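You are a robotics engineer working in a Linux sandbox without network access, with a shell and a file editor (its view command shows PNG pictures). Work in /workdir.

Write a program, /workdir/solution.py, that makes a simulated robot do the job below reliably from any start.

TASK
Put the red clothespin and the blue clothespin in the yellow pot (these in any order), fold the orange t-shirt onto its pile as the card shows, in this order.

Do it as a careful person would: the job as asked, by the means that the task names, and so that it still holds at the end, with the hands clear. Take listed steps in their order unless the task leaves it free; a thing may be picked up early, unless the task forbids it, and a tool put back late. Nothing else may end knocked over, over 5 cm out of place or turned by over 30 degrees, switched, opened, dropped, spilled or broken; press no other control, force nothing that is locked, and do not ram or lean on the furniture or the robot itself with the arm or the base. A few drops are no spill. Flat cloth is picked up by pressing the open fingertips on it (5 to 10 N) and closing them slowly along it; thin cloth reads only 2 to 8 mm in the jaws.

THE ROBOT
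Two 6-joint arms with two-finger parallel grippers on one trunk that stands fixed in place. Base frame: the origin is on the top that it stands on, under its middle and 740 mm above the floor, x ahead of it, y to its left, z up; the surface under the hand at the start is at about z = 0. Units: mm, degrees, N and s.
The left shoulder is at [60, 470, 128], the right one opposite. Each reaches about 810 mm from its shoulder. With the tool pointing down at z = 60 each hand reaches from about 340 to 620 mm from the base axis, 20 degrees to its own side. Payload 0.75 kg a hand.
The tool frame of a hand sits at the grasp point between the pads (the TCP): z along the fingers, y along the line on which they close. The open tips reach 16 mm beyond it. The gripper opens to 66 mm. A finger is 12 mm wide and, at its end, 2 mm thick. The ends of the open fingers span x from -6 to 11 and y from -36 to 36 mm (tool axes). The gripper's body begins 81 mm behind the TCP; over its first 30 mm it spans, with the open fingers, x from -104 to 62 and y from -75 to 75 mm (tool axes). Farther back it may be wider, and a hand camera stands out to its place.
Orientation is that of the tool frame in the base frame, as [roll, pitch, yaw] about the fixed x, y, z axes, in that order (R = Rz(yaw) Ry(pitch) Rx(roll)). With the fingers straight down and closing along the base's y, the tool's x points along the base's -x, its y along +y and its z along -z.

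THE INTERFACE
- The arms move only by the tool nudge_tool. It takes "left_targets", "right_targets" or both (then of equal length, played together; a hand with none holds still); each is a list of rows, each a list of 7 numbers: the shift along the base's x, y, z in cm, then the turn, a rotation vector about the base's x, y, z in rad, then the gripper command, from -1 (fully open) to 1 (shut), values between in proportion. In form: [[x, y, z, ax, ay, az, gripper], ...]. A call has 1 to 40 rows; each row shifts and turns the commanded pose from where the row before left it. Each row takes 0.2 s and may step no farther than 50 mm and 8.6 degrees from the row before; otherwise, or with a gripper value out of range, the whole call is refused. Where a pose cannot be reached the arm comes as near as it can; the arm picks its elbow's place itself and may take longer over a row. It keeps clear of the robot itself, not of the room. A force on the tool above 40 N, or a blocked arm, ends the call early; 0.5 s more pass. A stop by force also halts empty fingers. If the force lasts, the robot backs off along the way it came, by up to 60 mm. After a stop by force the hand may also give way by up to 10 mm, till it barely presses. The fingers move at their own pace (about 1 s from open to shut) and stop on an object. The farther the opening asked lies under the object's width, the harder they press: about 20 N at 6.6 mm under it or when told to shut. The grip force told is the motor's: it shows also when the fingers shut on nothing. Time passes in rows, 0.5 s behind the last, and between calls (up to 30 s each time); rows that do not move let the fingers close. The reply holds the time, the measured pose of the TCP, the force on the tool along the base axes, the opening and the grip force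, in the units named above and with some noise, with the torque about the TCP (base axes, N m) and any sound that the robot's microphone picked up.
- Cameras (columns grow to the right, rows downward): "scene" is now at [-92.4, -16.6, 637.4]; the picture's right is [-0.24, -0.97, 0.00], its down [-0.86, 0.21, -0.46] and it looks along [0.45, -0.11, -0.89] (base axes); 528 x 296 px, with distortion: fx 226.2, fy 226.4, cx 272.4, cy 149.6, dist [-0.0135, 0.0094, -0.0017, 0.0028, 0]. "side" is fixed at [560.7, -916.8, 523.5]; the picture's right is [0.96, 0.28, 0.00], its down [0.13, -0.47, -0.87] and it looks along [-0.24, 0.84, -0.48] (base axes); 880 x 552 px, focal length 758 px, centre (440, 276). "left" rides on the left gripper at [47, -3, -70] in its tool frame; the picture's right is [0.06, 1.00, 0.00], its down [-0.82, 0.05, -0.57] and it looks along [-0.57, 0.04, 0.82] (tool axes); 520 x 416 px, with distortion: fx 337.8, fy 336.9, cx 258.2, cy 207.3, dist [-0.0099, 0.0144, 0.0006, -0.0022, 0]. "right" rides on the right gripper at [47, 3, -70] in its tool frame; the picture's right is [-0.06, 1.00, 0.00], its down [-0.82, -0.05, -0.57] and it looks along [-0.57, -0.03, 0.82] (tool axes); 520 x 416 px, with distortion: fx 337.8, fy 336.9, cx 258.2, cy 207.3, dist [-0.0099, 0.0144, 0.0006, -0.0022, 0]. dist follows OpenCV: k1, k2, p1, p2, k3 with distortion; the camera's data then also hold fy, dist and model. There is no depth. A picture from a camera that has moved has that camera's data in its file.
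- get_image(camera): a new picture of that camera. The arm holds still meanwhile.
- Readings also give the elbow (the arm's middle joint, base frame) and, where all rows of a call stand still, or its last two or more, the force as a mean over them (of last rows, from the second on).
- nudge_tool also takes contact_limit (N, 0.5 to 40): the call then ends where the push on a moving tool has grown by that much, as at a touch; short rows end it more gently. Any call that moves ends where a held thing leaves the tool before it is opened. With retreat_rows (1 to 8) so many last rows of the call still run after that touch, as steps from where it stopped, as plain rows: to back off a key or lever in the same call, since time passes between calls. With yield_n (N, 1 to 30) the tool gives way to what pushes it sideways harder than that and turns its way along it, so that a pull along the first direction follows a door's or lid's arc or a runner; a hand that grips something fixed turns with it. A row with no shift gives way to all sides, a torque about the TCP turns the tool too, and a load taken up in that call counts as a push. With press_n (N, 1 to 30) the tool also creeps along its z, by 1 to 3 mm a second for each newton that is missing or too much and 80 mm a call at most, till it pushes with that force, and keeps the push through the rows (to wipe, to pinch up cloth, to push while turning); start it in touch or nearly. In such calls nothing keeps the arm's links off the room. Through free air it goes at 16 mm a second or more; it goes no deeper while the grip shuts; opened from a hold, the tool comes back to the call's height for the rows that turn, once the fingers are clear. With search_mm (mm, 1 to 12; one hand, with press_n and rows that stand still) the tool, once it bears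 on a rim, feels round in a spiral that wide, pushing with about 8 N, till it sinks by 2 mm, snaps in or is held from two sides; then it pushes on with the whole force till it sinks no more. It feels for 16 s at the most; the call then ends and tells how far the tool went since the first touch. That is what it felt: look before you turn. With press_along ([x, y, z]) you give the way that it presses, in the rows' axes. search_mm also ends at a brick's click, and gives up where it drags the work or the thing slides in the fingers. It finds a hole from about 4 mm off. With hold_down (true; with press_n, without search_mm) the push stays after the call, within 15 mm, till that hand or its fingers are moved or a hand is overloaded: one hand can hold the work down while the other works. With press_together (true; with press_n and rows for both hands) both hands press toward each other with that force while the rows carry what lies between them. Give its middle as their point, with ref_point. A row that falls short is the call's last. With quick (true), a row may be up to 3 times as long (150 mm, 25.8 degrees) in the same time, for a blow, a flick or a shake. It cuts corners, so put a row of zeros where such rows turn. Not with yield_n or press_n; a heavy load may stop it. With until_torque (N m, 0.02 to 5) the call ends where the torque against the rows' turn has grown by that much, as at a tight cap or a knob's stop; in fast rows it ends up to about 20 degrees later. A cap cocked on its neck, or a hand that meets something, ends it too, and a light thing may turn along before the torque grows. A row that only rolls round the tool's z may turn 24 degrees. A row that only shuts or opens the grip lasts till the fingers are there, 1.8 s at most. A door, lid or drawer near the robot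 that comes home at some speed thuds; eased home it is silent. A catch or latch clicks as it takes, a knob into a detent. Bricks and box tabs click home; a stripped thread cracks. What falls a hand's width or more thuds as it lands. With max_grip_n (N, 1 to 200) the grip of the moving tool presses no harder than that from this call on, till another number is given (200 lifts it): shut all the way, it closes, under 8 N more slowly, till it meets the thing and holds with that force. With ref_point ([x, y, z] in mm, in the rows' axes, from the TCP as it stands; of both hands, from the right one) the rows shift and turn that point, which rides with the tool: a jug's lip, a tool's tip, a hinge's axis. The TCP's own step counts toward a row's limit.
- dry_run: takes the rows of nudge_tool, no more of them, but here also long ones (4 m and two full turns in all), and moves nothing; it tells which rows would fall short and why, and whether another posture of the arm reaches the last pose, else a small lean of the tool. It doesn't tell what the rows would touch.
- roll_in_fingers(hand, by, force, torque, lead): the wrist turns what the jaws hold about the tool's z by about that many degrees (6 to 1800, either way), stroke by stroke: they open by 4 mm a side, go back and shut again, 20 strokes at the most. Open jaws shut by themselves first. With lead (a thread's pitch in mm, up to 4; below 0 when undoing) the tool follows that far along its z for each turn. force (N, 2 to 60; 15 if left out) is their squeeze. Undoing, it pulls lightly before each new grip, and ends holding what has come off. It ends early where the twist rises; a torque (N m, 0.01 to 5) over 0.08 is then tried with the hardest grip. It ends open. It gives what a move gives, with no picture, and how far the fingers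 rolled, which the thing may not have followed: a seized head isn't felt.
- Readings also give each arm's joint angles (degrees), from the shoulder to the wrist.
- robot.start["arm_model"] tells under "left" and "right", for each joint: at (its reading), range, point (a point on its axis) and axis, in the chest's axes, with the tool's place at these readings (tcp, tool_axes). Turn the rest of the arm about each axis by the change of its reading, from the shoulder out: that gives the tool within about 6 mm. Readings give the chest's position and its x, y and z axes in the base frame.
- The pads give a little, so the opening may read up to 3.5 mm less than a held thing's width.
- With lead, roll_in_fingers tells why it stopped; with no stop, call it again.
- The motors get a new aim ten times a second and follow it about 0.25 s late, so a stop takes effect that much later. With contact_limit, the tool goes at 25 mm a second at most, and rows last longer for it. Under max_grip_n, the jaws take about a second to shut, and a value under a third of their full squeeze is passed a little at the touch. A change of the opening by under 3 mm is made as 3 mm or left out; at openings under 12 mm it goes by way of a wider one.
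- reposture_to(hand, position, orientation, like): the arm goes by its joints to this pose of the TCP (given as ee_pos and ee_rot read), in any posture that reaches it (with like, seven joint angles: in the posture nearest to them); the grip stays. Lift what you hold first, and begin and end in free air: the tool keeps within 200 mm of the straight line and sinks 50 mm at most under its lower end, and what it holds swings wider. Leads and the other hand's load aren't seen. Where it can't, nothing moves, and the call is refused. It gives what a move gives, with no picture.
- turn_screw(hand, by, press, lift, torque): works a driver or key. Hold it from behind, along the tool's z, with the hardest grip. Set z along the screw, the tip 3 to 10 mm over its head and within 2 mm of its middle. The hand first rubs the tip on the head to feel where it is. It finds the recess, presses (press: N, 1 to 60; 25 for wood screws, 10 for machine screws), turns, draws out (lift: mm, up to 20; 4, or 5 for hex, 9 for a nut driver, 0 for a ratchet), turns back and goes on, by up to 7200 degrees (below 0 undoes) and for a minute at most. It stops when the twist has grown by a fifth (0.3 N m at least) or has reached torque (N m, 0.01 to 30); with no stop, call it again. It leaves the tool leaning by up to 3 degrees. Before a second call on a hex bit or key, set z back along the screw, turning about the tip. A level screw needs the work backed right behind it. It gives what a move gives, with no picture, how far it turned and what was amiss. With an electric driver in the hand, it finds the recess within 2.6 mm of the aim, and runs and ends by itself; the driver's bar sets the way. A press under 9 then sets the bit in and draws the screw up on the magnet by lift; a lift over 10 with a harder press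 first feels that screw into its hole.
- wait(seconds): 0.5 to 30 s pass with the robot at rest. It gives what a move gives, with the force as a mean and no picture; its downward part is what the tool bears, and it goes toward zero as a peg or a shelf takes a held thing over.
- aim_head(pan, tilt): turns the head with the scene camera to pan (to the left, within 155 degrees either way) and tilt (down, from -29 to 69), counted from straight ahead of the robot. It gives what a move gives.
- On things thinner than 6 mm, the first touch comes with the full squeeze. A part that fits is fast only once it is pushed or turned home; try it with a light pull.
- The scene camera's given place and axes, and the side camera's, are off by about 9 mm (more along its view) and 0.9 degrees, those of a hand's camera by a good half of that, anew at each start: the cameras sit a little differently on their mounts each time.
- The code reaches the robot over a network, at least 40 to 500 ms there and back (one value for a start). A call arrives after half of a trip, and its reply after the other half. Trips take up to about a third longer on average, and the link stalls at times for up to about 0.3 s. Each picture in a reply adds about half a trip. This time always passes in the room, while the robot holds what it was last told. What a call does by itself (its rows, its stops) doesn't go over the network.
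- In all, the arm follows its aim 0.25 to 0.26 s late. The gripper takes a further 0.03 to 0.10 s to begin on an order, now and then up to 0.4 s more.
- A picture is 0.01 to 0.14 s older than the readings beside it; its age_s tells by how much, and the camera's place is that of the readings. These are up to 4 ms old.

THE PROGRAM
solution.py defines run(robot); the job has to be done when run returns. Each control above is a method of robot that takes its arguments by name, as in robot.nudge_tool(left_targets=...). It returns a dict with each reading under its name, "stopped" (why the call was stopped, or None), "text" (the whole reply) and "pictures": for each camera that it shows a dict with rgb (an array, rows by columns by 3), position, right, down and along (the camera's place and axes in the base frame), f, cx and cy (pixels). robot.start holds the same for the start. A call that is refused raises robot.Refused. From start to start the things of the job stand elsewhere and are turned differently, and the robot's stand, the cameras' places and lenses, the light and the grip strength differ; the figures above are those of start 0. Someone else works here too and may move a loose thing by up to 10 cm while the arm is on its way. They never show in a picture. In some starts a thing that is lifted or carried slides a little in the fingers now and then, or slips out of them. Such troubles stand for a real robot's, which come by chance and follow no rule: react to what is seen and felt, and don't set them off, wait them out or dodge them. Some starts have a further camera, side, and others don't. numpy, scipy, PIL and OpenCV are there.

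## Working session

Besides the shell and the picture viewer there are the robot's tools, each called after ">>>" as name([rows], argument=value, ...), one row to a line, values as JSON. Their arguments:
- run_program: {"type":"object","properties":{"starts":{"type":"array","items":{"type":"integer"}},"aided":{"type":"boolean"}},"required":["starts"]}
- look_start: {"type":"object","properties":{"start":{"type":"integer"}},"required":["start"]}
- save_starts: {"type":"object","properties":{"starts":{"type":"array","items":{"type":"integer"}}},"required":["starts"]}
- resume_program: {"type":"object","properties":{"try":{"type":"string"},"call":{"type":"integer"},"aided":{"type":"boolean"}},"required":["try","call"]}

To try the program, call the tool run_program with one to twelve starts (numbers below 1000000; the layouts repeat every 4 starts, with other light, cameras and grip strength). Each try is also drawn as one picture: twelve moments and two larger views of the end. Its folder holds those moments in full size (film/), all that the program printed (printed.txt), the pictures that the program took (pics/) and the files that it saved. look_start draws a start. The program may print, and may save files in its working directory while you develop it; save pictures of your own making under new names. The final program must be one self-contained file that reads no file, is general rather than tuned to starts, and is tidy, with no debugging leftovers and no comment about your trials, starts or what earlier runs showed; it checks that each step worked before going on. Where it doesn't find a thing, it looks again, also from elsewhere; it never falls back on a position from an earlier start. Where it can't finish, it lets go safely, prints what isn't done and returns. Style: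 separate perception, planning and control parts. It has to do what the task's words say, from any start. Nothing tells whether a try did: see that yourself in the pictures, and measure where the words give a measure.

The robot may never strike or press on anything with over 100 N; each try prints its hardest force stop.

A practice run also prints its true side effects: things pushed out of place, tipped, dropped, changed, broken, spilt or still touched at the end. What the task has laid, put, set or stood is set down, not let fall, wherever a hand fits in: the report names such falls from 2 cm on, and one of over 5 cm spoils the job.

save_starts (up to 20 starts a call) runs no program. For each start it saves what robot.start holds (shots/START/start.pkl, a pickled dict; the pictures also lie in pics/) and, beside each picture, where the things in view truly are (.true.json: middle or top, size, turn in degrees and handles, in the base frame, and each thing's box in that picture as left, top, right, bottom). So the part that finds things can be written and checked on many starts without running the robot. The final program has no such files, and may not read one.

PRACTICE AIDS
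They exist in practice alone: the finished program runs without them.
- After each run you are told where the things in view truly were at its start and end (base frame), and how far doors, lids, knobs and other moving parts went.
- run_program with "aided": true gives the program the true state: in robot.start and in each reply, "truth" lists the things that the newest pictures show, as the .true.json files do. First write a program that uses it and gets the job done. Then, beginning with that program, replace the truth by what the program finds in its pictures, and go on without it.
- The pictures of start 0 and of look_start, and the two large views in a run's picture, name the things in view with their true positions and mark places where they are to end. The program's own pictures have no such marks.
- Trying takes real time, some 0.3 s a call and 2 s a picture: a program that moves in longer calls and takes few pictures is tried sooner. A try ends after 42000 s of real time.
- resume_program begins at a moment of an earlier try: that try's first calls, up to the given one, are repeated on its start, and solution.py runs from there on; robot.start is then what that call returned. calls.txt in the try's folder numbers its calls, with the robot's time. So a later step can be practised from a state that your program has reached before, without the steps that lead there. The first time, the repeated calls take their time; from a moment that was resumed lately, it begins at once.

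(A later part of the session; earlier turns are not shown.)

```bash
cd /workdir && cat p/3planning.py
```

```text
# ================================================================ planning: the arms' reach

HANDS = ('left', 'right')
SIDE = {'left': 1., 'right': -1.}
OTHER = {'left': 'right', 'right': 'left'}
SHOULDER = {hand: np.array([60., 470. * SIDE[hand], 128.]) for hand in HANDS}
UPPER_ARM, FOREARM, HAND = 306., 300., 216.
TIP = 16.           # the fingertips lie this far beyond the TCP
OPENING = 66.
ROLL_RANGE = 166.
UPRIGHT = np.zeros(2)

Pose = namedtuple('Pose', 'at turn gap', defaults=(None,) * 3)      # at: the point between the fingertips
# deeper: how the grasp is shifted after a miss
Grasp = namedtuple('Grasp', 'at yaw gap deeper lean height', defaults=(np.zeros(2), UPRIGHT, 18.))


def leaned(turn, lean):
    """Swings the fingertips toward a level vector, by as many degrees as it is long."""
    return spun(point(-turned(lean), 0) * math.pi / 180) @ turn


def orient(yaw, lean=UPRIGHT):
    """Fingers down, closing across the heading yaw; then leaned."""
    return leaned(spun(UP * math.radians(yaw)) @ np.diag([-1., 1., -1.]), lean)


def yaw_of(turn):
    return heading(turn[:, 1]) - 90


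def outward(hand, at):
    return unit(at[:2] - SHOULDER[hand][:2])


def joints(hand, at, turn):
    """Elbow-up joint angles: base, shoulder, elbow, forearm roll, wrist pitch, tool roll."""
    wrist = at - HAND * turn[:, 2] - SHOULDER[hand]
    span = norm(wrist)
    if not 150 < span < UPPER_ARM + FOREARM - 4:
        return None
    line = math.atan2(math.hypot(*wrist[:2]), wrist[2])
    upper = line - math.acos((UPPER_ARM ** 2 + span ** 2 - FOREARM ** 2) / (2 * UPPER_ARM * span))
    fore = line + math.acos((FOREARM ** 2 + span ** 2 - UPPER_ARM ** 2) / (2 * FOREARM * span))
    base = heading(wrist)
    ahead = compass(base)
    forearm = np.array([point(ahead * math.cos(fore), -math.sin(fore)), point(turned(ahead), 0),
                        point(ahead * math.sin(fore), math.cos(fore))])
    tool = forearm @ turn
    shoulder = math.degrees(upper) - 11.3
    return np.array([base, shoulder, math.degrees(fore) - shoulder, heading((tool[0, 2], -tool[1, 2])),
                     math.degrees(math.acos(min(1., max(-1., tool[2, 2])))), heading((-tool[2, 0], -tool[2, 1]))])


def slack(hand, at, turn):
    """Degrees left before a joint's end, a straight elbow or a straight wrist."""
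    angles = joints(hand, at, turn)
    if angles is None:
        return -90.
    _, shoulder, elbow, roll, pitch, _ = angles
    return min(70 - shoulder, shoulder + 100, elbow - 34, 170 - elbow, 160 - abs(roll), pitch - 14, 125 - pitch)


def tool_roll(hand, pose):
    angles = joints(hand, pose.at, pose.turn)
    return 0. if angles is None else angles[5]


def unwound(hand, before, pose):
    """The pose, rolled back as far as it would wind the wrist past its end."""
    start = tool_roll(hand, before)
    roll = start + wrap(tool_roll(hand, pose) - start)
    excess = roll - np.clip(roll, -ROLL_RANGE, ROLL_RANGE)
    return pose._replace(turn=pose.turn @ spun(UP * math.radians(excess)))


def reaching(hand, at, turn, way=None):
    """The turn, leaned along a way no farther than the arm needs to get there."""
    way = outward(hand, at) if way is None else way
    best, most = turn, slack(hand, at, turn)
    for degrees in [*range(2, 110, 2), *range(-2, -40, -2)]:
        if most > 5:
            break
        tried = leaned(turn, way * degrees)
        left = slack(hand, at, tried)
        if left > most + .5:
            best, most = tried, left
    return best


def stance(hand, xy, z, yaw, lean=UPRIGHT, gap=None):
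    """A pose within reach; what lean the reach asks for keeps both fingertips level, if it can."""
    at = point(xy, z)
    share = compass(yaw) @ outward(hand, at)
    turn = reaching(hand, at, orient(yaw, lean), compass(yaw) * np.sign(share) if abs(share) > .7 else None)
    return Pose(at, turn if slack(hand, at, turn) > 5 else reaching(hand, at, orient(yaw, lean)), gap)


def parked(hand):
    """Out of the head camera's sight of the top's middle, pot and pile."""
    return Pose(np.array([200., 400. * SIDE[hand], 285.]), orient(-40 * SIDE[hand]), OPENING)


def yaw_for(hand, at, closing):
    """The yaw at which the jaws close along a direction, with the wrist least rolled."""
    ahead = heading(outward(hand, at))
    return ahead + wrap(heading(closing) + 90 - ahead, 180)


def grasp_along(hand, at, closing, gap, deeper, **more):
    return Grasp(at, yaw_for(hand, at, closing), gap, deeper, **more)


def can_pinch(hand, at, edge, reach=690.):
    return 175 < norm(at - SHOULDER[hand][:2]) < reach and at[0] < edge - 12 and norm(at) > 95


# ================================================================ planning: spreading the shirt

HEM_HAND, COLLAR_HAND = 'left', 'right'
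DIAGONAL = 460.     # between the grasps on a hem corner and on the opposite sleeve
HEAP_AREA = 46000.
SURE_FIT = 480.

# How the shirt is held by two hands: their distance, how far it hangs down from them, the y of the
# hem hand, and for each hand the x at which it lets go and how much higher it goes than the other.
Drape = namedtuple('Drape', 'span depth hem_y ends lifts')


def free_lane(pot, pile):
    """The y range that pot and pile leave free."""
    return -300. if pot is None else pot.corners()[:, 1].max(), pile.corners()[:, 1].min() - 10


def heap_grasp(mask, edge, pile):
    """A hand and a place well inside the cloth, as near to the top's middle as may be."""
    depth = cv2.distanceTransform(mask.astype(np.uint8), cv2.DIST_L2, 5) * CELL
    merit = np.minimum(depth, 60) - .15 * np.linalg.norm(GRID - (280, -40), axis=-1)
    merit[~mask | (GRID[..., 0] > edge - 25) | (np.linalg.norm(GRID, axis=-1) < 100)] = -1e3
    at = GRID[np.unravel_index(merit.argmax(), merit.shape)]
    hand = COLLAR_HAND if can_pinch(COLLAR_HAND, at, edge, 620) else HEM_HAND
    return hand, Grasp(at, heading(outward(hand, at)), OPENING, height=40. + PILE_HEIGHT * (pile.beyond(at) < 30))


def tip_grasp(hand, tip, inward):
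    """One finger beyond the tip and one on the cloth, or one on either side where that keeps them level."""
    far = norm(tip - SHOULDER[hand][:2]) > 575
    if far and abs(inward @ outward(hand, tip)) > .7:
        return grasp_along(hand, tip + inward * 22, turned(inward), 50., 12 * inward)
    return grasp_along(hand, tip + inward * 12, inward, 50., 12 * inward)


def stray_grasp(mask, edge):
    """For cloth of unknown shape: a hand and the tip that lies farthest ahead, most often a hem corner."""
    for hand in HANDS:
        tip, inward = tip_of(mask, lambda points: points[:, 0] - [1e3 * (not can_pinch(hand, at, edge)) for at in points])
        if can_pinch(hand, tip, edge):
            return hand, tip_grasp(hand, tip, inward)
    raise Trouble('the t-shirt lies out of reach')


def hang_pose(hand, z=540.):
    xy = np.array([370., -65. * SIDE[hand]])
    return stance(hand, xy, z, heading(outward(hand, xy)))


def trail_way(hand, length, lane, to_the_end):
    """Lays the hanging shirt down so that its lowest tip ends alone, where the other hand reaches it."""
    top = np.clip(length + 15, 220, 540)
    xy = np.array([165., np.clip(190. * SIDE[hand], lane[0] + 80, lane[1] - 80)])
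    heights = [max(top - 250, 60)] + [45] * to_the_end
    return [hang_pose(hand, top)] + [stance(hand, xy, z, heading(outward(hand, xy))) for z in heights]


def sleeve_grasp(fit, side):
    """On a sleeve's upper edge, a little beyond the shoulder seam; None unless that lies flat and free."""
    uv = 182 * side, 350
    at, overlap = fit.place(*uv), fit.overlap(*uv)
    worse, better = sorted(fit.seen(part, side) for part in ('sleeve', 'cuff'))
    if fit.score + 100 * worse < SURE_FIT + 20 or better < .6 or overlap > -5 or fit.crease.depth(at) < 70:
        return None
    out = fit.way(*uv, (.55 * side, .84))
    if overlap > -40:
        return grasp_along(COLLAR_HAND, at + 6 * out, out, 34., -3 * out)
    far = norm(at - SHOULDER[COLLAR_HAND][:2]) > 575
    return grasp_along(COLLAR_HAND, at, out if far else fit.way(*uv, (.94 * side, .34)), 44., -6 * out)


def hem_grasp(mask, fit, side, gap=44.):
    """On a hem corner that lies flat and free, or is drawn out to a tip at the crease; else None."""
    uv = 156 * side, 0
    corner = fit.place(*uv)
    flat = fit.crease.depth(corner) > 70
    out, within = (fit.way(*uv, (.7 * side, -.7)), 45) if flat else (unit(corner - fit.place(0, 200)), 100)
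    tip, inward = tip_of(mask, lambda points: points @ out - 1e3 * (np.linalg.norm(points - corner, axis=1) > within))
    if fit.score < SURE_FIT or norm(tip - corner) > within or flat and fit.overlap(143 * side, 16) > -15:
        return None
    if flat and norm(tip - SHOULDER[HEM_HAND][:2]) < 600:
        return grasp_along(HEM_HAND, tip + fit.way(*uv, (-gap / 4 * side, 14)), fit.way(*uv, (1, 0)), gap, -5 * out)
    return tip_grasp(HEM_HAND, tip, inward)


def side_grasps(mask, fit, edge, gap=44.):
    """A hem corner and the sleeve of the same side, if the hands that are to hold them reach them."""
    for side in (1, -1):
        grasps = {HEM_HAND: hem_grasp(mask, fit, side, gap), COLLAR_HAND: sleeve_grasp(fit, side)}
        if all(grasp and can_pinch(hand, grasp.at, edge) for hand, grasp in grasps.items()):
            line = grasps[COLLAR_HAND].at - grasps[HEM_HAND].at
            if 280 < norm(line) < 400 and abs(wrap(heading(line) + 90)) < 75:
                return grasps
    return None


def corner_grasp(mask, fit, edge):
    """A sleeve for the collar hand or a hem corner for the hem hand; the shirt then hangs by a diagonal."""
    sides = sorted((1, -1), key=lambda side: -fit.place(156 * side, 0)[0])
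    options = [(COLLAR_HAND, sleeve_grasp(fit, side)) for side in sides]
    options += [(HEM_HAND, hem_grasp(mask, fit, side)) for side in sides]
    return next(((hand, grasp) for hand, grasp in options if grasp and can_pinch(hand, grasp.at, edge)), None)


def diagonal_drape(lane, reached=DIAGONAL):
    """Where the soft arms fell short of the span they hold less than a diagonal, and so they ease off."""
    span = max(DIAGONAL - 5 * max(DIAGONAL - 16 - reached, 0), 345.)
    hem_y = min(max(DIAGONAL / 2, lane[0] + 35 + DIAGONAL), lane[1] - 20) - (DIAGONAL - span) / 2
    return Drape(span, 320., hem_y, dict.fromkeys(HANDS, 135.), dict.fromkeys(HANDS, 0.))


def side_drape(grasps, lane):
    span = np.clip(norm(grasps[HEM_HAND].at - grasps[COLLAR_HAND].at) + 10, 342, 356)
    hem_y = min(max(200., lane[0] + 12 + SHIRT_LENGTH), lane[1] - 15) - 14
    return Drape(span, 405., hem_y, {HEM_HAND: 98., COLLAR_HAND: 68.}, {HEM_HAND: 0., COLLAR_HAND: 50.})


def drape_y(hand, drape):
    return drape.hem_y - drape.span * (hand != HEM_HAND)


def raising_ways(held, drape, edge):
    """Lifts the shirt by both hands and hangs it beyond the top's edge."""
    line = (held[HEM_HAND].at - held[COLLAR_HAND].at)[:2]
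    swing = wrap(90 - heading(line))
    middle = ((held[HEM_HAND].at + held[COLLAR_HAND].at)[:2] / 2 + (edge - 110, drape.hem_y - drape.span / 2)) / 2
    ways = {}
    for hand, (at, turn, _) in held.items():
        yaw = yaw_of(turn)
        between = middle + compass(heading(line) + .7 * swing) * SIDE[hand] * min(norm(line), drape.span) / 2
        hanging = stance(hand, (edge + 45, drape_y(hand, drape)), drape.depth + drape.lifts[hand] / 2, yaw + swing)
        ways[hand] = [stance(hand, at, max(at[2], 60), yaw), stance(hand, between, .55 * drape.depth, yaw + .7 * swing),
                      stance(hand, hanging.at - (105, 5 * SIDE[hand], 0), hanging.at[2], yaw + swing), hanging]
    return ways


def laying_ways(held, drape, edge):
    """Draws the hanging shirt back over the top's edge, which smooths it."""
    ways = {}
    for hand, pose in held.items():
        y, lift, low = drape_y(hand, drape), drape.lifts[hand], .53 * drape.depth
        ways[hand] = [stance(hand, (x, y - inward * SIDE[hand]), z, yaw_of(pose.turn)) for x, inward, z in (
            (edge + 50, 0, low + lift), (edge - 60 - .6 * lift, 0, .46 * low + .9 * lift),
            (edge - 200 - .8 * lift, 0, 44 + .4 * lift), (drape.ends[hand], 4, 16))]
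    return ways


def lies_flat(fit, held):
    """Spread out, with the hem on the hem hand's side and both hands on the near edge."""
    hem, sleeve = (fit.frame.local(held[hand].at[:2]) for hand in (HEM_HAND, COLLAR_HAND))
    parts = fit.seen('hem', 1, (156, 0)), fit.seen('side', 1), fit.seen('sleeve', 1), fit.seen('shoulder', 1)
    return (abs(wrap(heading(fit.frame.up) + 90)) < 12 and min(parts) > .75 and abs(fit.frame.scale - 1.02) < .055
            and -165 < hem[0] < -105 and -10 < hem[1] < 50 and -205 < sleeve[0] < -120 and 315 < sleeve[1] < 385)


# ================================================================ planning: folding

NEAR, FAR = -1, 1       # the shirt's sides, by the sign of u
CHEST_HALF = 89.        # half the folded shirt's width
HEM_HALF = {NEAR: 79., FAR: 71.}    # the hem ends beneath, so it is made narrower
SPARE = {NEAR: 11., FAR: 3.}        # by how much a fold comes to lie within the line aimed at
HEM_FROM, HEM_TO = 22., 331.        # the v at which the hem is taken and laid down
FLAP_GAP = 32.          # a small opening gathers little of a flap
STRIP_ROWS = np.arange(50., 331., 20.)

# leans: each hand's own; backward: added on the way; steep: how soon the hands rise to their full arch
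Fold = namedtuple('Fold', 'ends height leans backward steep')


def fold_line(side, v):
    return side * np.interp(v, (20, 350), (HEM_HALF[side], CHEST_HALF))


def strip_misses(mask, frame):
    """By how much, along u, each edge misses its fold line, in each row."""
    edges = np.array([edges_at(mask, frame, v=v) for v in STRIP_ROWS]).T
    return {side: edge - fold_line(side, STRIP_ROWS) for side, edge in zip((NEAR, FAR), edges)}


def side_fold(frame, held, side):
    """Takes the held edge to its mirror image across that side's fold line."""
    ends = {}
    for hand, pose in held.items():
        u, v = frame.local(pose.at[:2])
        ends[hand] = frame.place(2 * (fold_line(side, v) + SPARE[side] * side) - u, v)
    return Fold(ends, 17., dict.fromkeys(HANDS, UPRIGHT), 30., 6.)


def hem_fold(mask, frame):
    """Each hand takes one folded edge by the hem, with all its layers; returns the grasps and the fold."""
    edges = dict(zip((NEAR, FAR), edges_at(mask, frame, v=HEM_FROM + 3)))
    shift = np.mean([fold_line(side, 0) - edge for side, edge in edges.items()])
    grasps, ends = {}, {}
    for hand, side in ((HEM_HAND, FAR), (COLLAR_HAND, NEAR)):
        inward = -side * frame.across
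        grasps[hand] = grasp_along(hand, frame.place(edges[side] - 12 * side, HEM_FROM), inward, 50., 4 * inward,
                                   lean=11 * inward, height=22.)
        ends[hand] = frame.place(edges[side] + shift - 9 * side, HEM_TO)
    return grasps, Fold(ends, 34., {hand: grasp.lean for hand, grasp in grasps.items()}, 0., 2.5)


def fold_ways(held, fold):
    """An arch from each hand to its end, the hand leaning back from what it lays down."""
    ways = {}
    for hand, (at, turn, _) in held.items():
        travel = fold.ends[hand] - at[:2]
        ways[hand] = []
        for part in np.arange(1, 7) / 6:
            arch = .39 * norm(travel) * math.sin(math.pi * part) * min(fold.steep * part, 1)
            ways[hand].append(stance(hand, at[:2] + travel * (1 - math.cos(math.pi * part)) / 2,
                                     12 + (fold.height - 12) * part + arch,
                                     yaw_of(turn), fold.leans[hand] - unit(travel) * fold.backward * part))
    return ways


def packet_faults(mask, frame, pile):
    """By how much a shirt with its hem folded up is skewed, too long or short, and too wide."""
    lengths = [frame.scale * (SHIRT_LENGTH - edges_at(mask, frame, u=side * CARRY_HALF)[0]) for side in (NEAR, FAR)]
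    u, v = frame.local(GRID[mask]).T
    return abs(lengths[0] - lengths[1]), abs(np.mean(lengths) - pile.length), np.abs(u).max() - CHEST_HALF


# ================================================================ planning: onto the pile

DOCK_X, DOCK_HEADING = 288., -13.       # where both hands reach the pile
CARRY_HALF = 62.    # half the distance between the hands on the folded end
CARRY_LEAN = 20.
CARRY_DEPTH = 9.    # how far within the folded end they hold it


def packet_grasps(mask, frame):
    """The folded end, to either side of the collar's axis, with one finger of each hand scooping under it."""
    grasps = {}
    for hand in HANDS:
        u = SIDE[hand] * CARRY_HALF / frame.scale
        grasps[hand] = Grasp(frame.place(u, edges_at(mask, frame, u=u)[0] + CARRY_DEPTH), heading(frame.across), 54.,
                             8 * frame.up, frame.way(-SIDE[hand] * (CARRY_LEAN - 2), 20), 34.)
    return grasps


def dock_for(grasps, pile):
    """The pile's place beside the folded shirt, with room for the hands between them."""
    y = max(grasp.at[1] for grasp in grasps.values()) + 82 + pile.width / 2
    return pile._replace(middle=np.array([DOCK_X, max(y, 130.)]), axis=compass(DOCK_HEADING))


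def carry_pair(middle, z, yaw, lean=UPRIGHT):
    """Both hands side by side, leaned apart so that their bodies clear each other."""
    return {hand: stance(hand, middle + SIDE[hand] * CARRY_HALF * compass(yaw), z, yaw,
                         lean - SIDE[hand] * CARRY_LEAN * compass(yaw)) for hand in HANDS}


def packet_ways(grasps, frame, pile):
    """Lifts the folded end, turns the chest to the robot and draws the shirt over the pile's near edge."""
    start = np.mean([grasp.at for grasp in grasps.values()], 0)
    top = norm(frame.place(0, SHIRT_LENGTH) - start) + 36
    yaw, last_yaw = heading(frame.across), heading(turned(pile.axis))
    lifted, before = start + 60 * frame.up, pile.middle - 172 * pile.axis
    pairs = [carry_pair(start + 25 * frame.up, 90, yaw), carry_pair(lifted, 190, yaw), carry_pair(lifted, top, yaw)]
    pairs += [carry_pair(lifted + (before - lifted) * part, top, yaw + (last_yaw - yaw) * part)
              for part in (.25, .5, .75, 1)]
    pairs += [carry_pair(pile.middle + along * pile.axis, PILE_HEIGHT + z, last_yaw, -lean * pile.axis)
              for along, z, lean in ((-148, top - 40, 0), (-86, 140, 10), (14, 80, 25), (103, 28, 40))]
    return {hand: [pair[hand] for pair in pairs] for hand in HANDS}


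def lay_faults(mask, pile):
    """By how much a shirt on the pile differs from it in size, misses its edges, and sticks out of its own box."""
    box = box_of(mask).facing(pile.axis)
    return (max(abs(box.length - pile.length), abs(box.width - pile.width)),
            np.abs((box.corners() - pile.corners()) @ np.array([pile.axis, turned(pile.axis)]).T).max(),
            box.beyond(rim_of(mask)[0]).max())


def pile_track(pile, goal):
    """The places on the arc that takes the pile nearest to a goal; pushed on a long side, it goes square to that."""
    travel = goal.middle[1] - pile.middle[1]

    def place(turn, part):
        chord = turned(compass(heading(pile.axis) + turn * part / 2))
        return pile._replace(middle=pile.middle + chord * travel * part / chord[1],
                             axis=compass(heading(pile.axis) + turn * part))

    def miss(turn):
        end = place(turn, 1)
        return math.hypot(norm(end.middle - goal.middle), 3 * wrap(heading(end.axis) - heading(goal.axis)))

    best = min(np.linspace(-1, 1, 31) * math.degrees(abs(travel) / 400), key=miss)
    return [place(best, part) for part in np.linspace(0, 1, 2 + int(abs(travel) / 20))]


def pile_push(pile, goal):
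    """A hand, its touches on the pile's side, each with the way into it, and where they leave the pile."""
    track = pile_track(pile, goal)
    sign = math.copysign(1, goal.middle[1] - pile.middle[1])
    touches = [(place.middle - sign * turned(place.axis) * (place.width / 2 + 4), sign * turned(place.axis))
               for place in track]
    if sign < 0 or touches[0][0][1] > 130:
        return 'left', touches, track[-1]
    count = sum(at[1] < 178 for at, _ in touches)
    return 'right', touches[:count], track[count - 1]
```

```bash
cd /workdir && cat p/4control.py
```

```text
# ================================================================ control

ROW_TIME = .2
EMPTY, FIRM = .1, 1.3       # what shut fingers read with nothing in them, and at least with a good hold on cloth


class Arms:
    """Both arms and the head; keeps track of the commanded poses."""

    def __init__(self, robot):
        self.robot = robot
        self.reading = robot.start
        self.aim = {hand: Pose(self.at(hand), self.turn(hand), OPENING) for hand in HANDS}

    def turn(self, hand):
        return Rotation.from_euler('xyz', self.reading[hand + '_ee_rot'], degrees=True).as_matrix()

    def at(self, hand):
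        return np.array(self.reading[hand + '_ee_pos'], float) + TIP * self.turn(hand)[:, 2]

    def gap(self, hand):
        return self.reading[hand + '_finger_gap']

    def holds(self, hand, least=EMPTY):
        return self.aim[hand].gap == 0 and self.gap(hand) > least

    def held(self):
        return {hand: self.aim[hand]._replace(at=self.at(hand)) for hand in HANDS}

    def call(self, name, **arguments):
        try:
            reply = getattr(self.robot, name)(**arguments)
        except self.robot.Refused as refusal:
            raise Trouble(f'{name} was refused: {refusal}')
        if 'left_ee_pos' in reply:
            self.reading = reply
        return reply

    def picture(self, camera):
        return self.call('get_image', camera=camera)['pictures'][camera]

    @staticmethod
    def leg(starts, goals, speed, spin):
        """The poses, one row apart, by which the hands reach their goals together."""
        def between(start, goal, part):
            return Pose(start.at + (goal.at - start.at) * part,
                        spun(twist_between(start.turn, goal.turn) * part) @ start.turn, goal.gap)

        def rows(olds, news):
            most = 1e-3
            for hand in goals:
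                old, new = olds[hand], news[hand]
                step = new.at - old.at - TIP * (new.turn - old.turn)[:, 2]
                most = max(most, norm(step) / speed, math.degrees(norm(twist_between(old.turn, new.turn))) / spin)
            return most / ROW_TIME

        fine = 3 * math.ceil(rows(starts, goals))
        path = [starts]
        for part in np.arange(1, fine + 1) / fine:
            poses = {hand: between(starts[hand], goals[hand], part) for hand in goals}
            path.append({hand: unwound(hand, path[-1][hand], pose._replace(turn=reaching(hand, pose.at, pose.turn)))
                         for hand, pose in poses.items()})
        spent = np.cumsum([0] + [rows(old, new) for old, new in zip(path, path[1:])])
        count = math.ceil(spent[-1])
        places = np.interp(np.arange(1, count + 1) / count, spent / spent[-1], range(fine + 1))
        return [{hand: between(path[index][hand], path[index + 1][hand], place - index) for hand in goals}
                for place, index in zip(places, np.minimum(places.astype(int), fine - 1))]

    def move(self, ways, speed=240., spin=42., **options):
        """Moves through lists of poses, in which a None keeps that value; raises if it is cut short."""
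        if speed > 240 or spin > 42:
            options['quick'] = True
        poses = [{hand: self.aim[hand] for hand in ways}]
        for index in range(max(map(len, ways.values()))):
            goals = {hand: Pose(*(old if new is None else new for old, new in
                                  zip(poses[-1][hand], way[index] if index < len(way) else Pose())))
                     for hand, way in ways.items()}
            poses += self.leg(poses[-1], goals, speed, spin)
        for first in range(1, len(poses), 40):
            self.play(poses[first:first + 40], options)

    def play(self, poses, options):
        targets = {}
        for hand in poses[0]:
            track = [self.aim[hand]] + [pose[hand] for pose in poses]
            targets[hand + '_targets'] = [
                [*((new.at - old.at - TIP * (new.turn - old.turn)[:, 2]) / 10).tolist(),
                 *twist_between(old.turn, new.turn).tolist(), float(np.clip(1 - 2 * new.gap / OPENING, -1, 1))]
                for old, new in zip(track, track[1:])]
        reply = self.call('nudge_tool', **targets, **options)
        fault = reply['stopped'] or ('a pose was out of reach' if 'out of reach' in reply['text'] else None)
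        for hand, pose in poses[-1].items():
            self.aim[hand] = Pose(self.at(hand), self.turn(hand), pose.gap) if fault or 'press_n' in options else pose
        if fault:
            raise Trouble(fault)

    def settle(self, goals, within=3.):
        """Takes out what the soft joints leave between the fingertips and their goals."""
        misses = {hand: goal - self.at(hand) for hand, goal in goals.items()}
        ways = {hand: [Pose(self.aim[hand].at + np.clip(miss, -25, 25))]
                for hand, miss in misses.items() if np.abs(miss).max() > within}
        if ways:
            self.move(ways)

    def park(self, hands=HANDS):
        """Opens the fingers, rises clear of the top's things and goes out of sight."""
        ways = {}
        for hand in hands:
            at = self.aim[hand].at
            pulled_in = 60 if norm(at - SHOULDER[hand]) > 560 else 0
            ways[hand] = [Pose(point(at[:2] - pulled_in * outward(hand, at), max(at[2], 140))), parked(hand)]
        self.move(ways, speed=300, spin=70, max_grip_n=200)

    def try_pinch(self, grasps, tries):
        """Presses the open fingertips on cloth and shuts them; tries again where they come up empty."""
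        press = {'press_n': 7., 'press_along': [0, 0, -1]}
        for attempt in range(tries):
            self.move({hand: [stance(hand, grasp.at, z, grasp.yaw, grasp.lean, grasp.gap)
                              for z in (grasp.height + (40 if attempt else 110), grasp.height + 30, grasp.height)]
                       for hand, grasp in grasps.items()}, spin=60)
            self.settle({hand: point(grasp.at, grasp.height) for hand, grasp in grasps.items()})
            for _ in range(3):
                self.move({hand: [Pose()] * 5 for hand in grasps}, **press)
                if all(self.at(hand)[2] < grasp.height - 10 for hand, grasp in grasps.items()):
                    break
            self.move({hand: [Pose(gap=0)] for hand in grasps}, **press)
            grasps = {hand: grasp._replace(at=grasp.at + grasp.deeper, gap=min(grasp.gap + 10, OPENING))
                      for hand, grasp in grasps.items() if not self.holds(hand, FIRM)}
            if not grasps:
                return True
            press['press_n'] += 1.5
        return False

    def pinch(self, grasps):
        if not self.try_pinch(grasps, 3):
            raise Trouble('the fingers found no cloth')

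    def grab(self, hand, grasp):
        """Takes the upper folds of a heap; where it is too low for that, pinches it."""
        self.move({hand: [stance(hand, grasp.at, grasp.height + z, grasp.yaw, gap=grasp.gap) for z in (130, 0)]
                         + [Pose(gap=0)]}, spin=60)
        if not self.holds(hand, FIRM):
            self.pinch({hand: grasp})

    def carry(self, ways, **options):
        self.move(ways, **options)
        if not all(map(self.holds, ways)):
            raise Trouble('what was held slipped out')

    def let_go(self, hands, gap=30., aside=np.zeros(3)):
        """Opens a little, draws the fingers out from the cloth and parks."""
        self.move({hand: [Pose(gap=gap), Pose(self.aim[hand].at + aside),
                          Pose(self.aim[hand].at + aside + 25 * UP - 70 * self.aim[hand].turn[:, 2])] for hand in hands})
        self.park(hands)

    def set_down(self, y):
        """Lays what the hands still hold on the top, around a y."""
        holding = [hand for hand in HANDS if self.holds(hand)]
        idle = [hand for hand in HANDS if hand not in holding]
        if idle:
            self.move({hand: [Pose(gap=OPENING)] for hand in idle})
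            self.park(idle)
        if holding:
            ways = {}
            for hand in holding:
                xy = np.array([220., y + (90. if len(holding) == 2 else 30.) * SIDE[hand]])
                yaw = heading(outward(hand, xy))
                ways[hand] = [Pose(self.aim[hand].at + 60 * UP), stance(hand, xy, 130, yaw), stance(hand, xy, 40, yaw)]
            self.move(ways, speed=180)
            self.let_go(holding)

    def push(self, hand, touches):
        """Slides a thing along the top with the open fingers' ends, leaned so that they meet it low down."""
        def pose(touch, back, height):
            at, inward = touch
            return stance(hand, at - back * inward, height, yaw + wrap(heading(inward) - yaw, 180), 32 * inward, OPENING)

        (first, inward), last, z = touches[0], touches[-1], 9.
        yaw = yaw_for(hand, first, turned(inward))
        self.move({hand: [pose(touches[0], 45, height) for height in (140, z + 15)]}, spin=60)
        self.settle({hand: point(first - 45 * inward, z)})
        z += self.aim[hand].at[2] - self.at(hand)[2]
        self.move({hand: [pose(touch, 0, z) for touch in touches]}, speed=105)
        self.move({hand: [pose(last, 25, z + 8), pose(last, 40, 150)]})
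        self.park([hand])

    def set_pin(self, hand, spot, height):
        """Lowers a held pin to the height at which it was gripped, and lets go."""
        self.settle({hand: point(spot, 62)}, 1.5)
        self.carry({hand: [Pose(self.aim[hand].at + (height + 12 - self.at(hand)[2]) * UP)]}, speed=100)
        self.settle({hand: point(spot, height + 6)}, 2)
        self.move({hand: [Pose(gap=self.gap(hand) + 9), Pose(self.aim[hand].at + 80 * UP)]})
        self.park([hand])
```

```bash
cd /workdir && cat p/5task.py
```

```text
# ================================================================ the job

PATIENCE = 1500.    # seconds, after which the shirt is not spread anew


class Job:
    """Looks, has the steps planned and done, and checks each of them."""

    def __init__(self, robot):
        self.arms = Arms(robot)
        self.camera = ()
        self.edge = None
        self.pile = None
        self.pile_home = None   # set while the pile is away from it

    # ---------------------------------------------------------------- looking

    def look(self):
        return Scene(View(self.arms.picture('scene'), *self.camera), self.edge)

    def hand_look(self, hand):
        return Scene(View(self.arms.picture(hand)), self.edge)

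    def find(self, what, finder):
        """A scene and what the finder sees in it; if need be the head is turned for another look."""
        for pan, tilt in ((None, None), (0, 60), (-25, 55), (25, 55)):
            if pan is not None:
                self.arms.call('aim_head', pan=pan, tilt=tilt)
            scene = self.look()
            found = finder(scene)
            if pan:
                self.arms.call('aim_head', pan=0, tilt=60)
            if found is not None:
                return scene, found
        raise Trouble(f'{what} is not in sight')

    def shirt(self, *heights):
        return self.find('the t-shirt', lambda scene: scene.shirt(*heights))

    def calibrate(self):
        """Shows the head camera the fingertips at some places, to learn how it sits on its mount."""
        arms = self.arms
        arms.call('aim_head', pan=0, tilt=60)
        arms.move({hand: [Pose(point(arms.at(hand)[:2] - 60 * outward(hand, arms.at(hand)), max(arms.at(hand)[2], 200))),
                          parked(hand)] for hand in HANDS}, spin=60)
        picture = arms.picture('scene')
        view = View(picture)
        scene = Scene(view)
        heap, self.edge = scene.shirt(70), scene.edge
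        tips, pixels = [], []
        for x, y in ((150, 115), (130, 200), (255, 215), (385, 185)):
            spots = {hand: np.array([x, y * SIDE[hand]]) for hand in HANDS}
            spots = {hand: spot for hand, spot in spots.items()
                     if heap is None or area(heap) > HEAP_AREA or np.linalg.norm(GRID[heap] - spot, axis=1).min() > 40}
            if not spots:
                continue
            aways = {hand: unit(spot - view.eye[:2]) for hand, spot in spots.items()}
            arms.move({hand: [stance(hand, spot, z, heading(aways[hand]), -22 * aways[hand], 0.) for z in (140, 72)]
                       for hand, spot in spots.items()}, speed=300, spin=70)
            shown = View(arms.picture('scene'))
            for hand in spots:
                pixel = find_fingertips(shown, arms.at(hand), arms.turn(hand))
                if pixel is not None:
                    tips.append(arms.at(hand))
                    pixels.append(pixel)
            arms.move({hand: [Pose(arms.aim[hand].at + 70 * UP)] for hand in spots}, speed=300)
        arms.park()
        if len(tips) < 3:
            raise Trouble('the fingertips were not seen')
        self.camera = fit_camera(picture, np.array(tips), np.array(pixels))
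        self.edge = self.look().front_edge()

    # ---------------------------------------------------------------- the clothespins

    def pick_pin(self, hand, colour, pin, floor):
        """Grips a pin that lies at some height; returns its box as the hand's camera saw it, pointing as the hand does."""
        arms = self.arms
        for _ in range(4):
            yaw = yaw_for(hand, pin.middle, turned(pin.axis))
            arms.move({hand: [stance(hand, pin.middle - 22 * compass(yaw), floor + z, yaw, gap=46.) for z in (116, 46)]},
                      spin=60)
            seen = self.hand_look(hand).pin(colour, floor + 13)
            if seen is None:
                raise Trouble(f'the {colour} clothespin is no longer there')
            pin, before = seen, pin
            if norm(pin.middle - before.middle) < 30:
                break
        yaw = yaw_for(hand, pin.middle, turned(pin.axis))
        arms.move({hand: [stance(hand, pin.middle - (arms.at(hand) - arms.aim[hand].at)[:2], floor + 32, yaw)]})
        arms.settle({hand: point(pin.middle, floor + 30)}, 2)
        arms.move({hand: [Pose(arms.aim[hand].at - 25 * UP)]}, speed=100)
        arms.settle({hand: point(pin.middle, floor + 5)})
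        arms.move({hand: [Pose(gap=0)]}, max_grip_n=14)
        if not 7 < arms.gap(hand) < 26:
            arms.move({hand: [Pose(gap=46.)]})
            raise Trouble(f'the {colour} clothespin was missed')
        return pin._replace(axis=compass(yaw))

    def aim_at_pot(self, hand, colour, pin, pot, aside):
        """Brings the held pin over the pot; returns where the fingertips have to go down."""
        arms = self.arms
        for _ in range(3):
            pot = pot.facing(pin.axis)
            beside = aside * turned(pot.axis)
            arms.carry({hand: [stance(hand, pot.middle + beside, 66, heading(pot.axis))]}, speed=160)
            way = self.hand_look(hand).way_into_pot(colour, arms.at(hand), pin, pot)
            if way is not None and norm(way + beside) < 28:
                return arms.at(hand)[:2] + way + beside
            arms.carry({hand: [stance(hand, pin.middle, 66, heading(pin.axis))]}, speed=160)
            pot = self.find('the pot', Scene.pot)[1]
        raise Trouble('the pot is not under the hand')

    def look_into(self, pot):
        """Looks from above with a hand's camera."""
        hand = min(HANDS, key=lambda hand: norm(pot.middle - SHOULDER[hand][:2]))
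        way = pot.facing(outward(hand, pot.middle)).axis
        self.arms.move({hand: [stance(hand, pot.middle - 18 * way, 165, heading(way), -20 * way)]}, spin=60)
        scene = self.hand_look(hand)
        self.arms.park([hand])
        return scene

    def put_pin(self, colour, aside):
        arms = self.arms
        scene, pot = self.find('the pot', Scene.pot)
        outside = pot.beyond(GRID) > 4
        pin = scene.pin(colour, within=outside)
        if pin is None:
            above = self.look_into(pot)
            if above.in_pot(colour):
                return
            pin = above.pin(colour, POT_HEIGHT / 2) or self.find(
                f'the {colour} clothespin', lambda scene: scene.pin(colour, within=outside))[1]
        floor = POT_HEIGHT / 2 if pot.beyond(pin.middle) < 0 else 0.
        hand = min(HANDS, key=lambda hand: max(norm(at - SHOULDER[hand][:2]) for at in (pin.middle, pot.middle)))
        pin = self.pick_pin(hand, colour, pin, floor)
        spot, height = pin.middle, arms.at(hand)[2]
        try:
            arms.carry({hand: [Pose(arms.aim[hand].at + (58 - floor / 2) * UP)]}, speed=160)
            spot = self.aim_at_pot(hand, colour, pin, pot, aside)
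            height -= floor
        finally:
            if arms.holds(hand):
                arms.set_pin(hand, spot, height)
        if not self.look_into(self.find('the pot', Scene.pot)[1]).in_pot(colour):
            raise Trouble(f'the {colour} clothespin does not lie in the pot')

    # ---------------------------------------------------------------- spreading the shirt

    def unfold(self, hand, at_corner, lane):
        """Takes the lowest tip, hand after hand, until the shirt is held by a diagonal, and lays it out."""
        arms = self.arms
        for turn in range(6):
            arms.carry({hand: [Pose(arms.aim[hand].at + 100 * UP), hang_pose(hand)]}, spin=50)
            length = self.look().hanging_length(arms.at(hand))
            ready = at_corner and length > 430 - 10 * turn
            arms.carry({hand: trail_way(hand, length, lane, not ready)}, speed=220, spin=50)
            held, other = arms.at(hand)[:2], OTHER[hand]
            if not ready:
                arms.let_go([hand], 50.)
            tip, inward = tip_of(self.shirt(4)[1], lambda points: points @ compass(-58 * SIDE[hand]))
            if not can_pinch(other, tip, self.edge, 700) or ready and norm(tip - held) < 190:
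                raise Trouble('the lowest tip lies out of reach')
            arms.pinch({other: tip_grasp(other, tip, inward)})
            if ready:
                return self.lay_by_diagonal(lane)
            hand, at_corner = other, True
        raise Trouble('the t-shirt does not come loose')

    def lay_by_diagonal(self, lane):
        """Draws the hands apart and lays the shirt down."""
        arms = self.arms
        arms.carry(raising_ways(arms.held(), diagonal_drape(lane), self.edge), speed=220)
        drape = diagonal_drape(lane, norm(arms.at(HEM_HAND) - arms.at(COLLAR_HAND)))
        arms.carry(laying_ways(arms.held(), drape, self.edge), speed=190)
        arms.let_go(HANDS)

    def lay_by_side(self, grasps, lane):
        """Turns the shirt over like a page and draws it flat; the hands keep their hold."""
        arms, drape = self.arms, side_drape(grasps, lane)
        arms.pinch(grasps)
        arms.carry(raising_ways(arms.held(), drape, self.edge), speed=220)
        arms.carry(laying_ways(arms.held(), drape, self.edge), speed=190)

    def take_up(self, mask, fit, pot, lane):
        """Lifts the shirt by the best place that offers, and lays it out anew."""
        clear = mask if pot is None else mask & (pot.beyond(GRID) > 35)
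        heaped = area(mask) < HEAP_AREA or area(mask & (self.pile.beyond(GRID) < 0)) > 3000
        if heaped:
            hand, grasp = heap_grasp(clear, self.edge, self.pile)
            self.arms.grab(hand, grasp)
        else:
            hand, grasp = corner_grasp(mask, fit, self.edge) or stray_grasp(clear, self.edge)
            self.arms.pinch({hand: grasp})
        self.unfold(hand, not heaped, lane)

    def spread(self):
        """Brings the shirt flat and face down; returns its frame while the hands still hold its near edge."""
        laid = 0
        while self.arms.reading['time_s'] < PATIENCE:
            scene, mask = self.shirt(4)
            pot = scene.pot()
            fit, lane = fit_shirt(mask), free_lane(pot, self.pile)
            grasps = side_grasps(mask, fit, self.edge)
            if grasps is None:
                self.take_up(mask, fit, pot, lane)
                continue
            self.lay_by_side(grasps, lane)
            laid += 1
            scene, mask = self.shirt(4)
            fit = fit_shirt(mask)
            if (lies_flat(fit, self.arms.held()) and not scene.shows_print(fit.frame)
                    and scene.wrinkles(fit.frame) < 6 + laid / 2):
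                return fit.frame
            self.arms.let_go(HANDS)
        raise Trouble('the t-shirt does not come to lie flat')

    # ---------------------------------------------------------------- folding

    def fold(self, fold):
        """Carries what the hands hold over to the fold's ends and lets go; returns the shirt's patch."""
        arms = self.arms
        way = unit(fold.ends[HEM_HAND] - arms.at(HEM_HAND)[:2])
        arms.carry(fold_ways(arms.held(), fold), speed=140)
        arms.settle({hand: point(end, fold.height) for hand, end in fold.ends.items()}, 4)
        arms.let_go(HANDS, 16., point(18 * way, 14))
        return self.shirt(2, 12)[1]

    def fold_up(self):
        """Spreads and folds the shirt; returns its landmarks and its frame."""
        arms = self.arms
        frame = self.spread()
        mask = self.fold(side_fold(frame, arms.held(), NEAR))
        fit = fit_shirt(mask)
        grasps = side_grasps(mask, fit, self.edge, FLAP_GAP)
        if grasps is None or fit.frame.up @ frame.up < .97 or np.abs(strip_misses(mask, fit.frame)[NEAR]).max() > 22:
            raise Trouble('the near side did not fold in')
        marks = Landmarks(mask, fit.frame)
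        arms.pinch(grasps)
        frame = marks.track(self.shirt(2, 12)[1], fit.frame)
        mask = self.fold(side_fold(frame, arms.held(), FAR))
        frame = marks.track(mask, frame)
        if np.abs(strip_misses(mask, frame)[FAR]).max() > 25:
            raise Trouble('the far side did not fold in')
        grasps, fold = hem_fold(mask, frame)
        arms.pinch(grasps)
        frame = marks.track(self.fold(fold), frame, CHEST_PRINT[1])
        if max(packet_faults(self.shirt(4, 30)[1], frame, self.pile)) > 35:
            raise Trouble('the hem did not fold up squarely')
        return marks, frame

    # ---------------------------------------------------------------- the pile

    def track_pile(self):
        """Takes the pile's place from a picture; with the shirt on it, only where the reckoning is far off."""
        scene = self.look()
        for box, sure in ((scene.pile(), 0), (scene.stack(self.pile), 30)):
            if box and max(abs(box.length - self.pile.length), abs(box.width - self.pile.width)) < 15 + sure:
                if norm(box.middle - self.pile.middle) > sure:
                    self.pile = self.pile._replace(middle=box.middle, axis=box.axis)
                return

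    def slide_pile(self, goal):
        for _ in range(5):
            self.track_pile()
            if abs(goal.middle[1] - self.pile.middle[1]) < 20:
                return
            hand, touches, end = pile_push(self.pile, goal)
            self.arms.push(hand, touches)
            self.pile = end
        raise Trouble('the pile does not slide')

    def lay_on_pile(self, marks, frame):
        arms = self.arms
        scene, self.pile = self.find('the pile', Scene.pile)
        self.pile_home = self.pile_home or self.pile
        self.slide_pile(dock_for(packet_grasps(self.shirt(4, 16)[1], frame), self.pile))
        mask = self.shirt(4, 16)[1]
        frame = marks.track(mask, frame, CHEST_PRINT[1])
        grasps = packet_grasps(mask, frame)
        arms.pinch(grasps)
        arms.carry(packet_ways(grasps, frame, self.pile), speed=150)
        arms.let_go(HANDS, 22., point(30 * self.pile.axis, 8))
        self.pile = self.pile._replace(middle=self.pile.middle + 6 * self.pile.axis)
        size, edges, bulge = lay_faults(self.shirt(PILE_HEIGHT + 4, PILE_HEIGHT + 20)[1], self.pile)
        if max(size, edges) > 32 or bulge > 18:
            raise Trouble('the t-shirt does not lie neatly on the pile')

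    def put_pile_back(self):
        if self.pile_home is not None:
            self.slide_pile(self.pile_home)
            self.pile_home = None

    def do_shirt(self):
        self.pile = self.pile or self.find('the pile', Scene.pile)[1]
        self.lay_on_pile(*self.fold_up())

    # ---------------------------------------------------------------- all of it

    def insist(self, step, tries):
        """Tells whether a step worked within so many tries; after each that fails, the hands let go."""
        for _ in range(tries):
            try:
                step()
                return True
            except Trouble as trouble:
                print('trouble:', trouble)
                self.recover()
        return False

    def recover(self):
        for _ in range(3):
            try:
                self.arms.set_down(0. if self.pile_home is None else -90.)
                return self.put_pile_back()
            except Trouble as trouble:
                print('trouble:', trouble)

    def do(self):
        """Returns what is left undone."""
        self.insist(self.calibrate, 2)
        undone = [f'the {colour} clothespin is not in the pot' for colour, aside in (('blue', 16), ('red', -16))
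                  if not self.insist(lambda: self.put_pin(colour, aside), 4)]
        if not self.insist(self.do_shirt, 12):
            undone.append('the t-shirt is not folded on its pile')
        if not self.insist(self.put_pile_back, 2):
            undone.append('the pile is not back in its place')
        return undone


def run(robot):
    undone = Job(robot).do()
    print('Not done: ' + '; '.join(undone) if undone else 'Done.')
```

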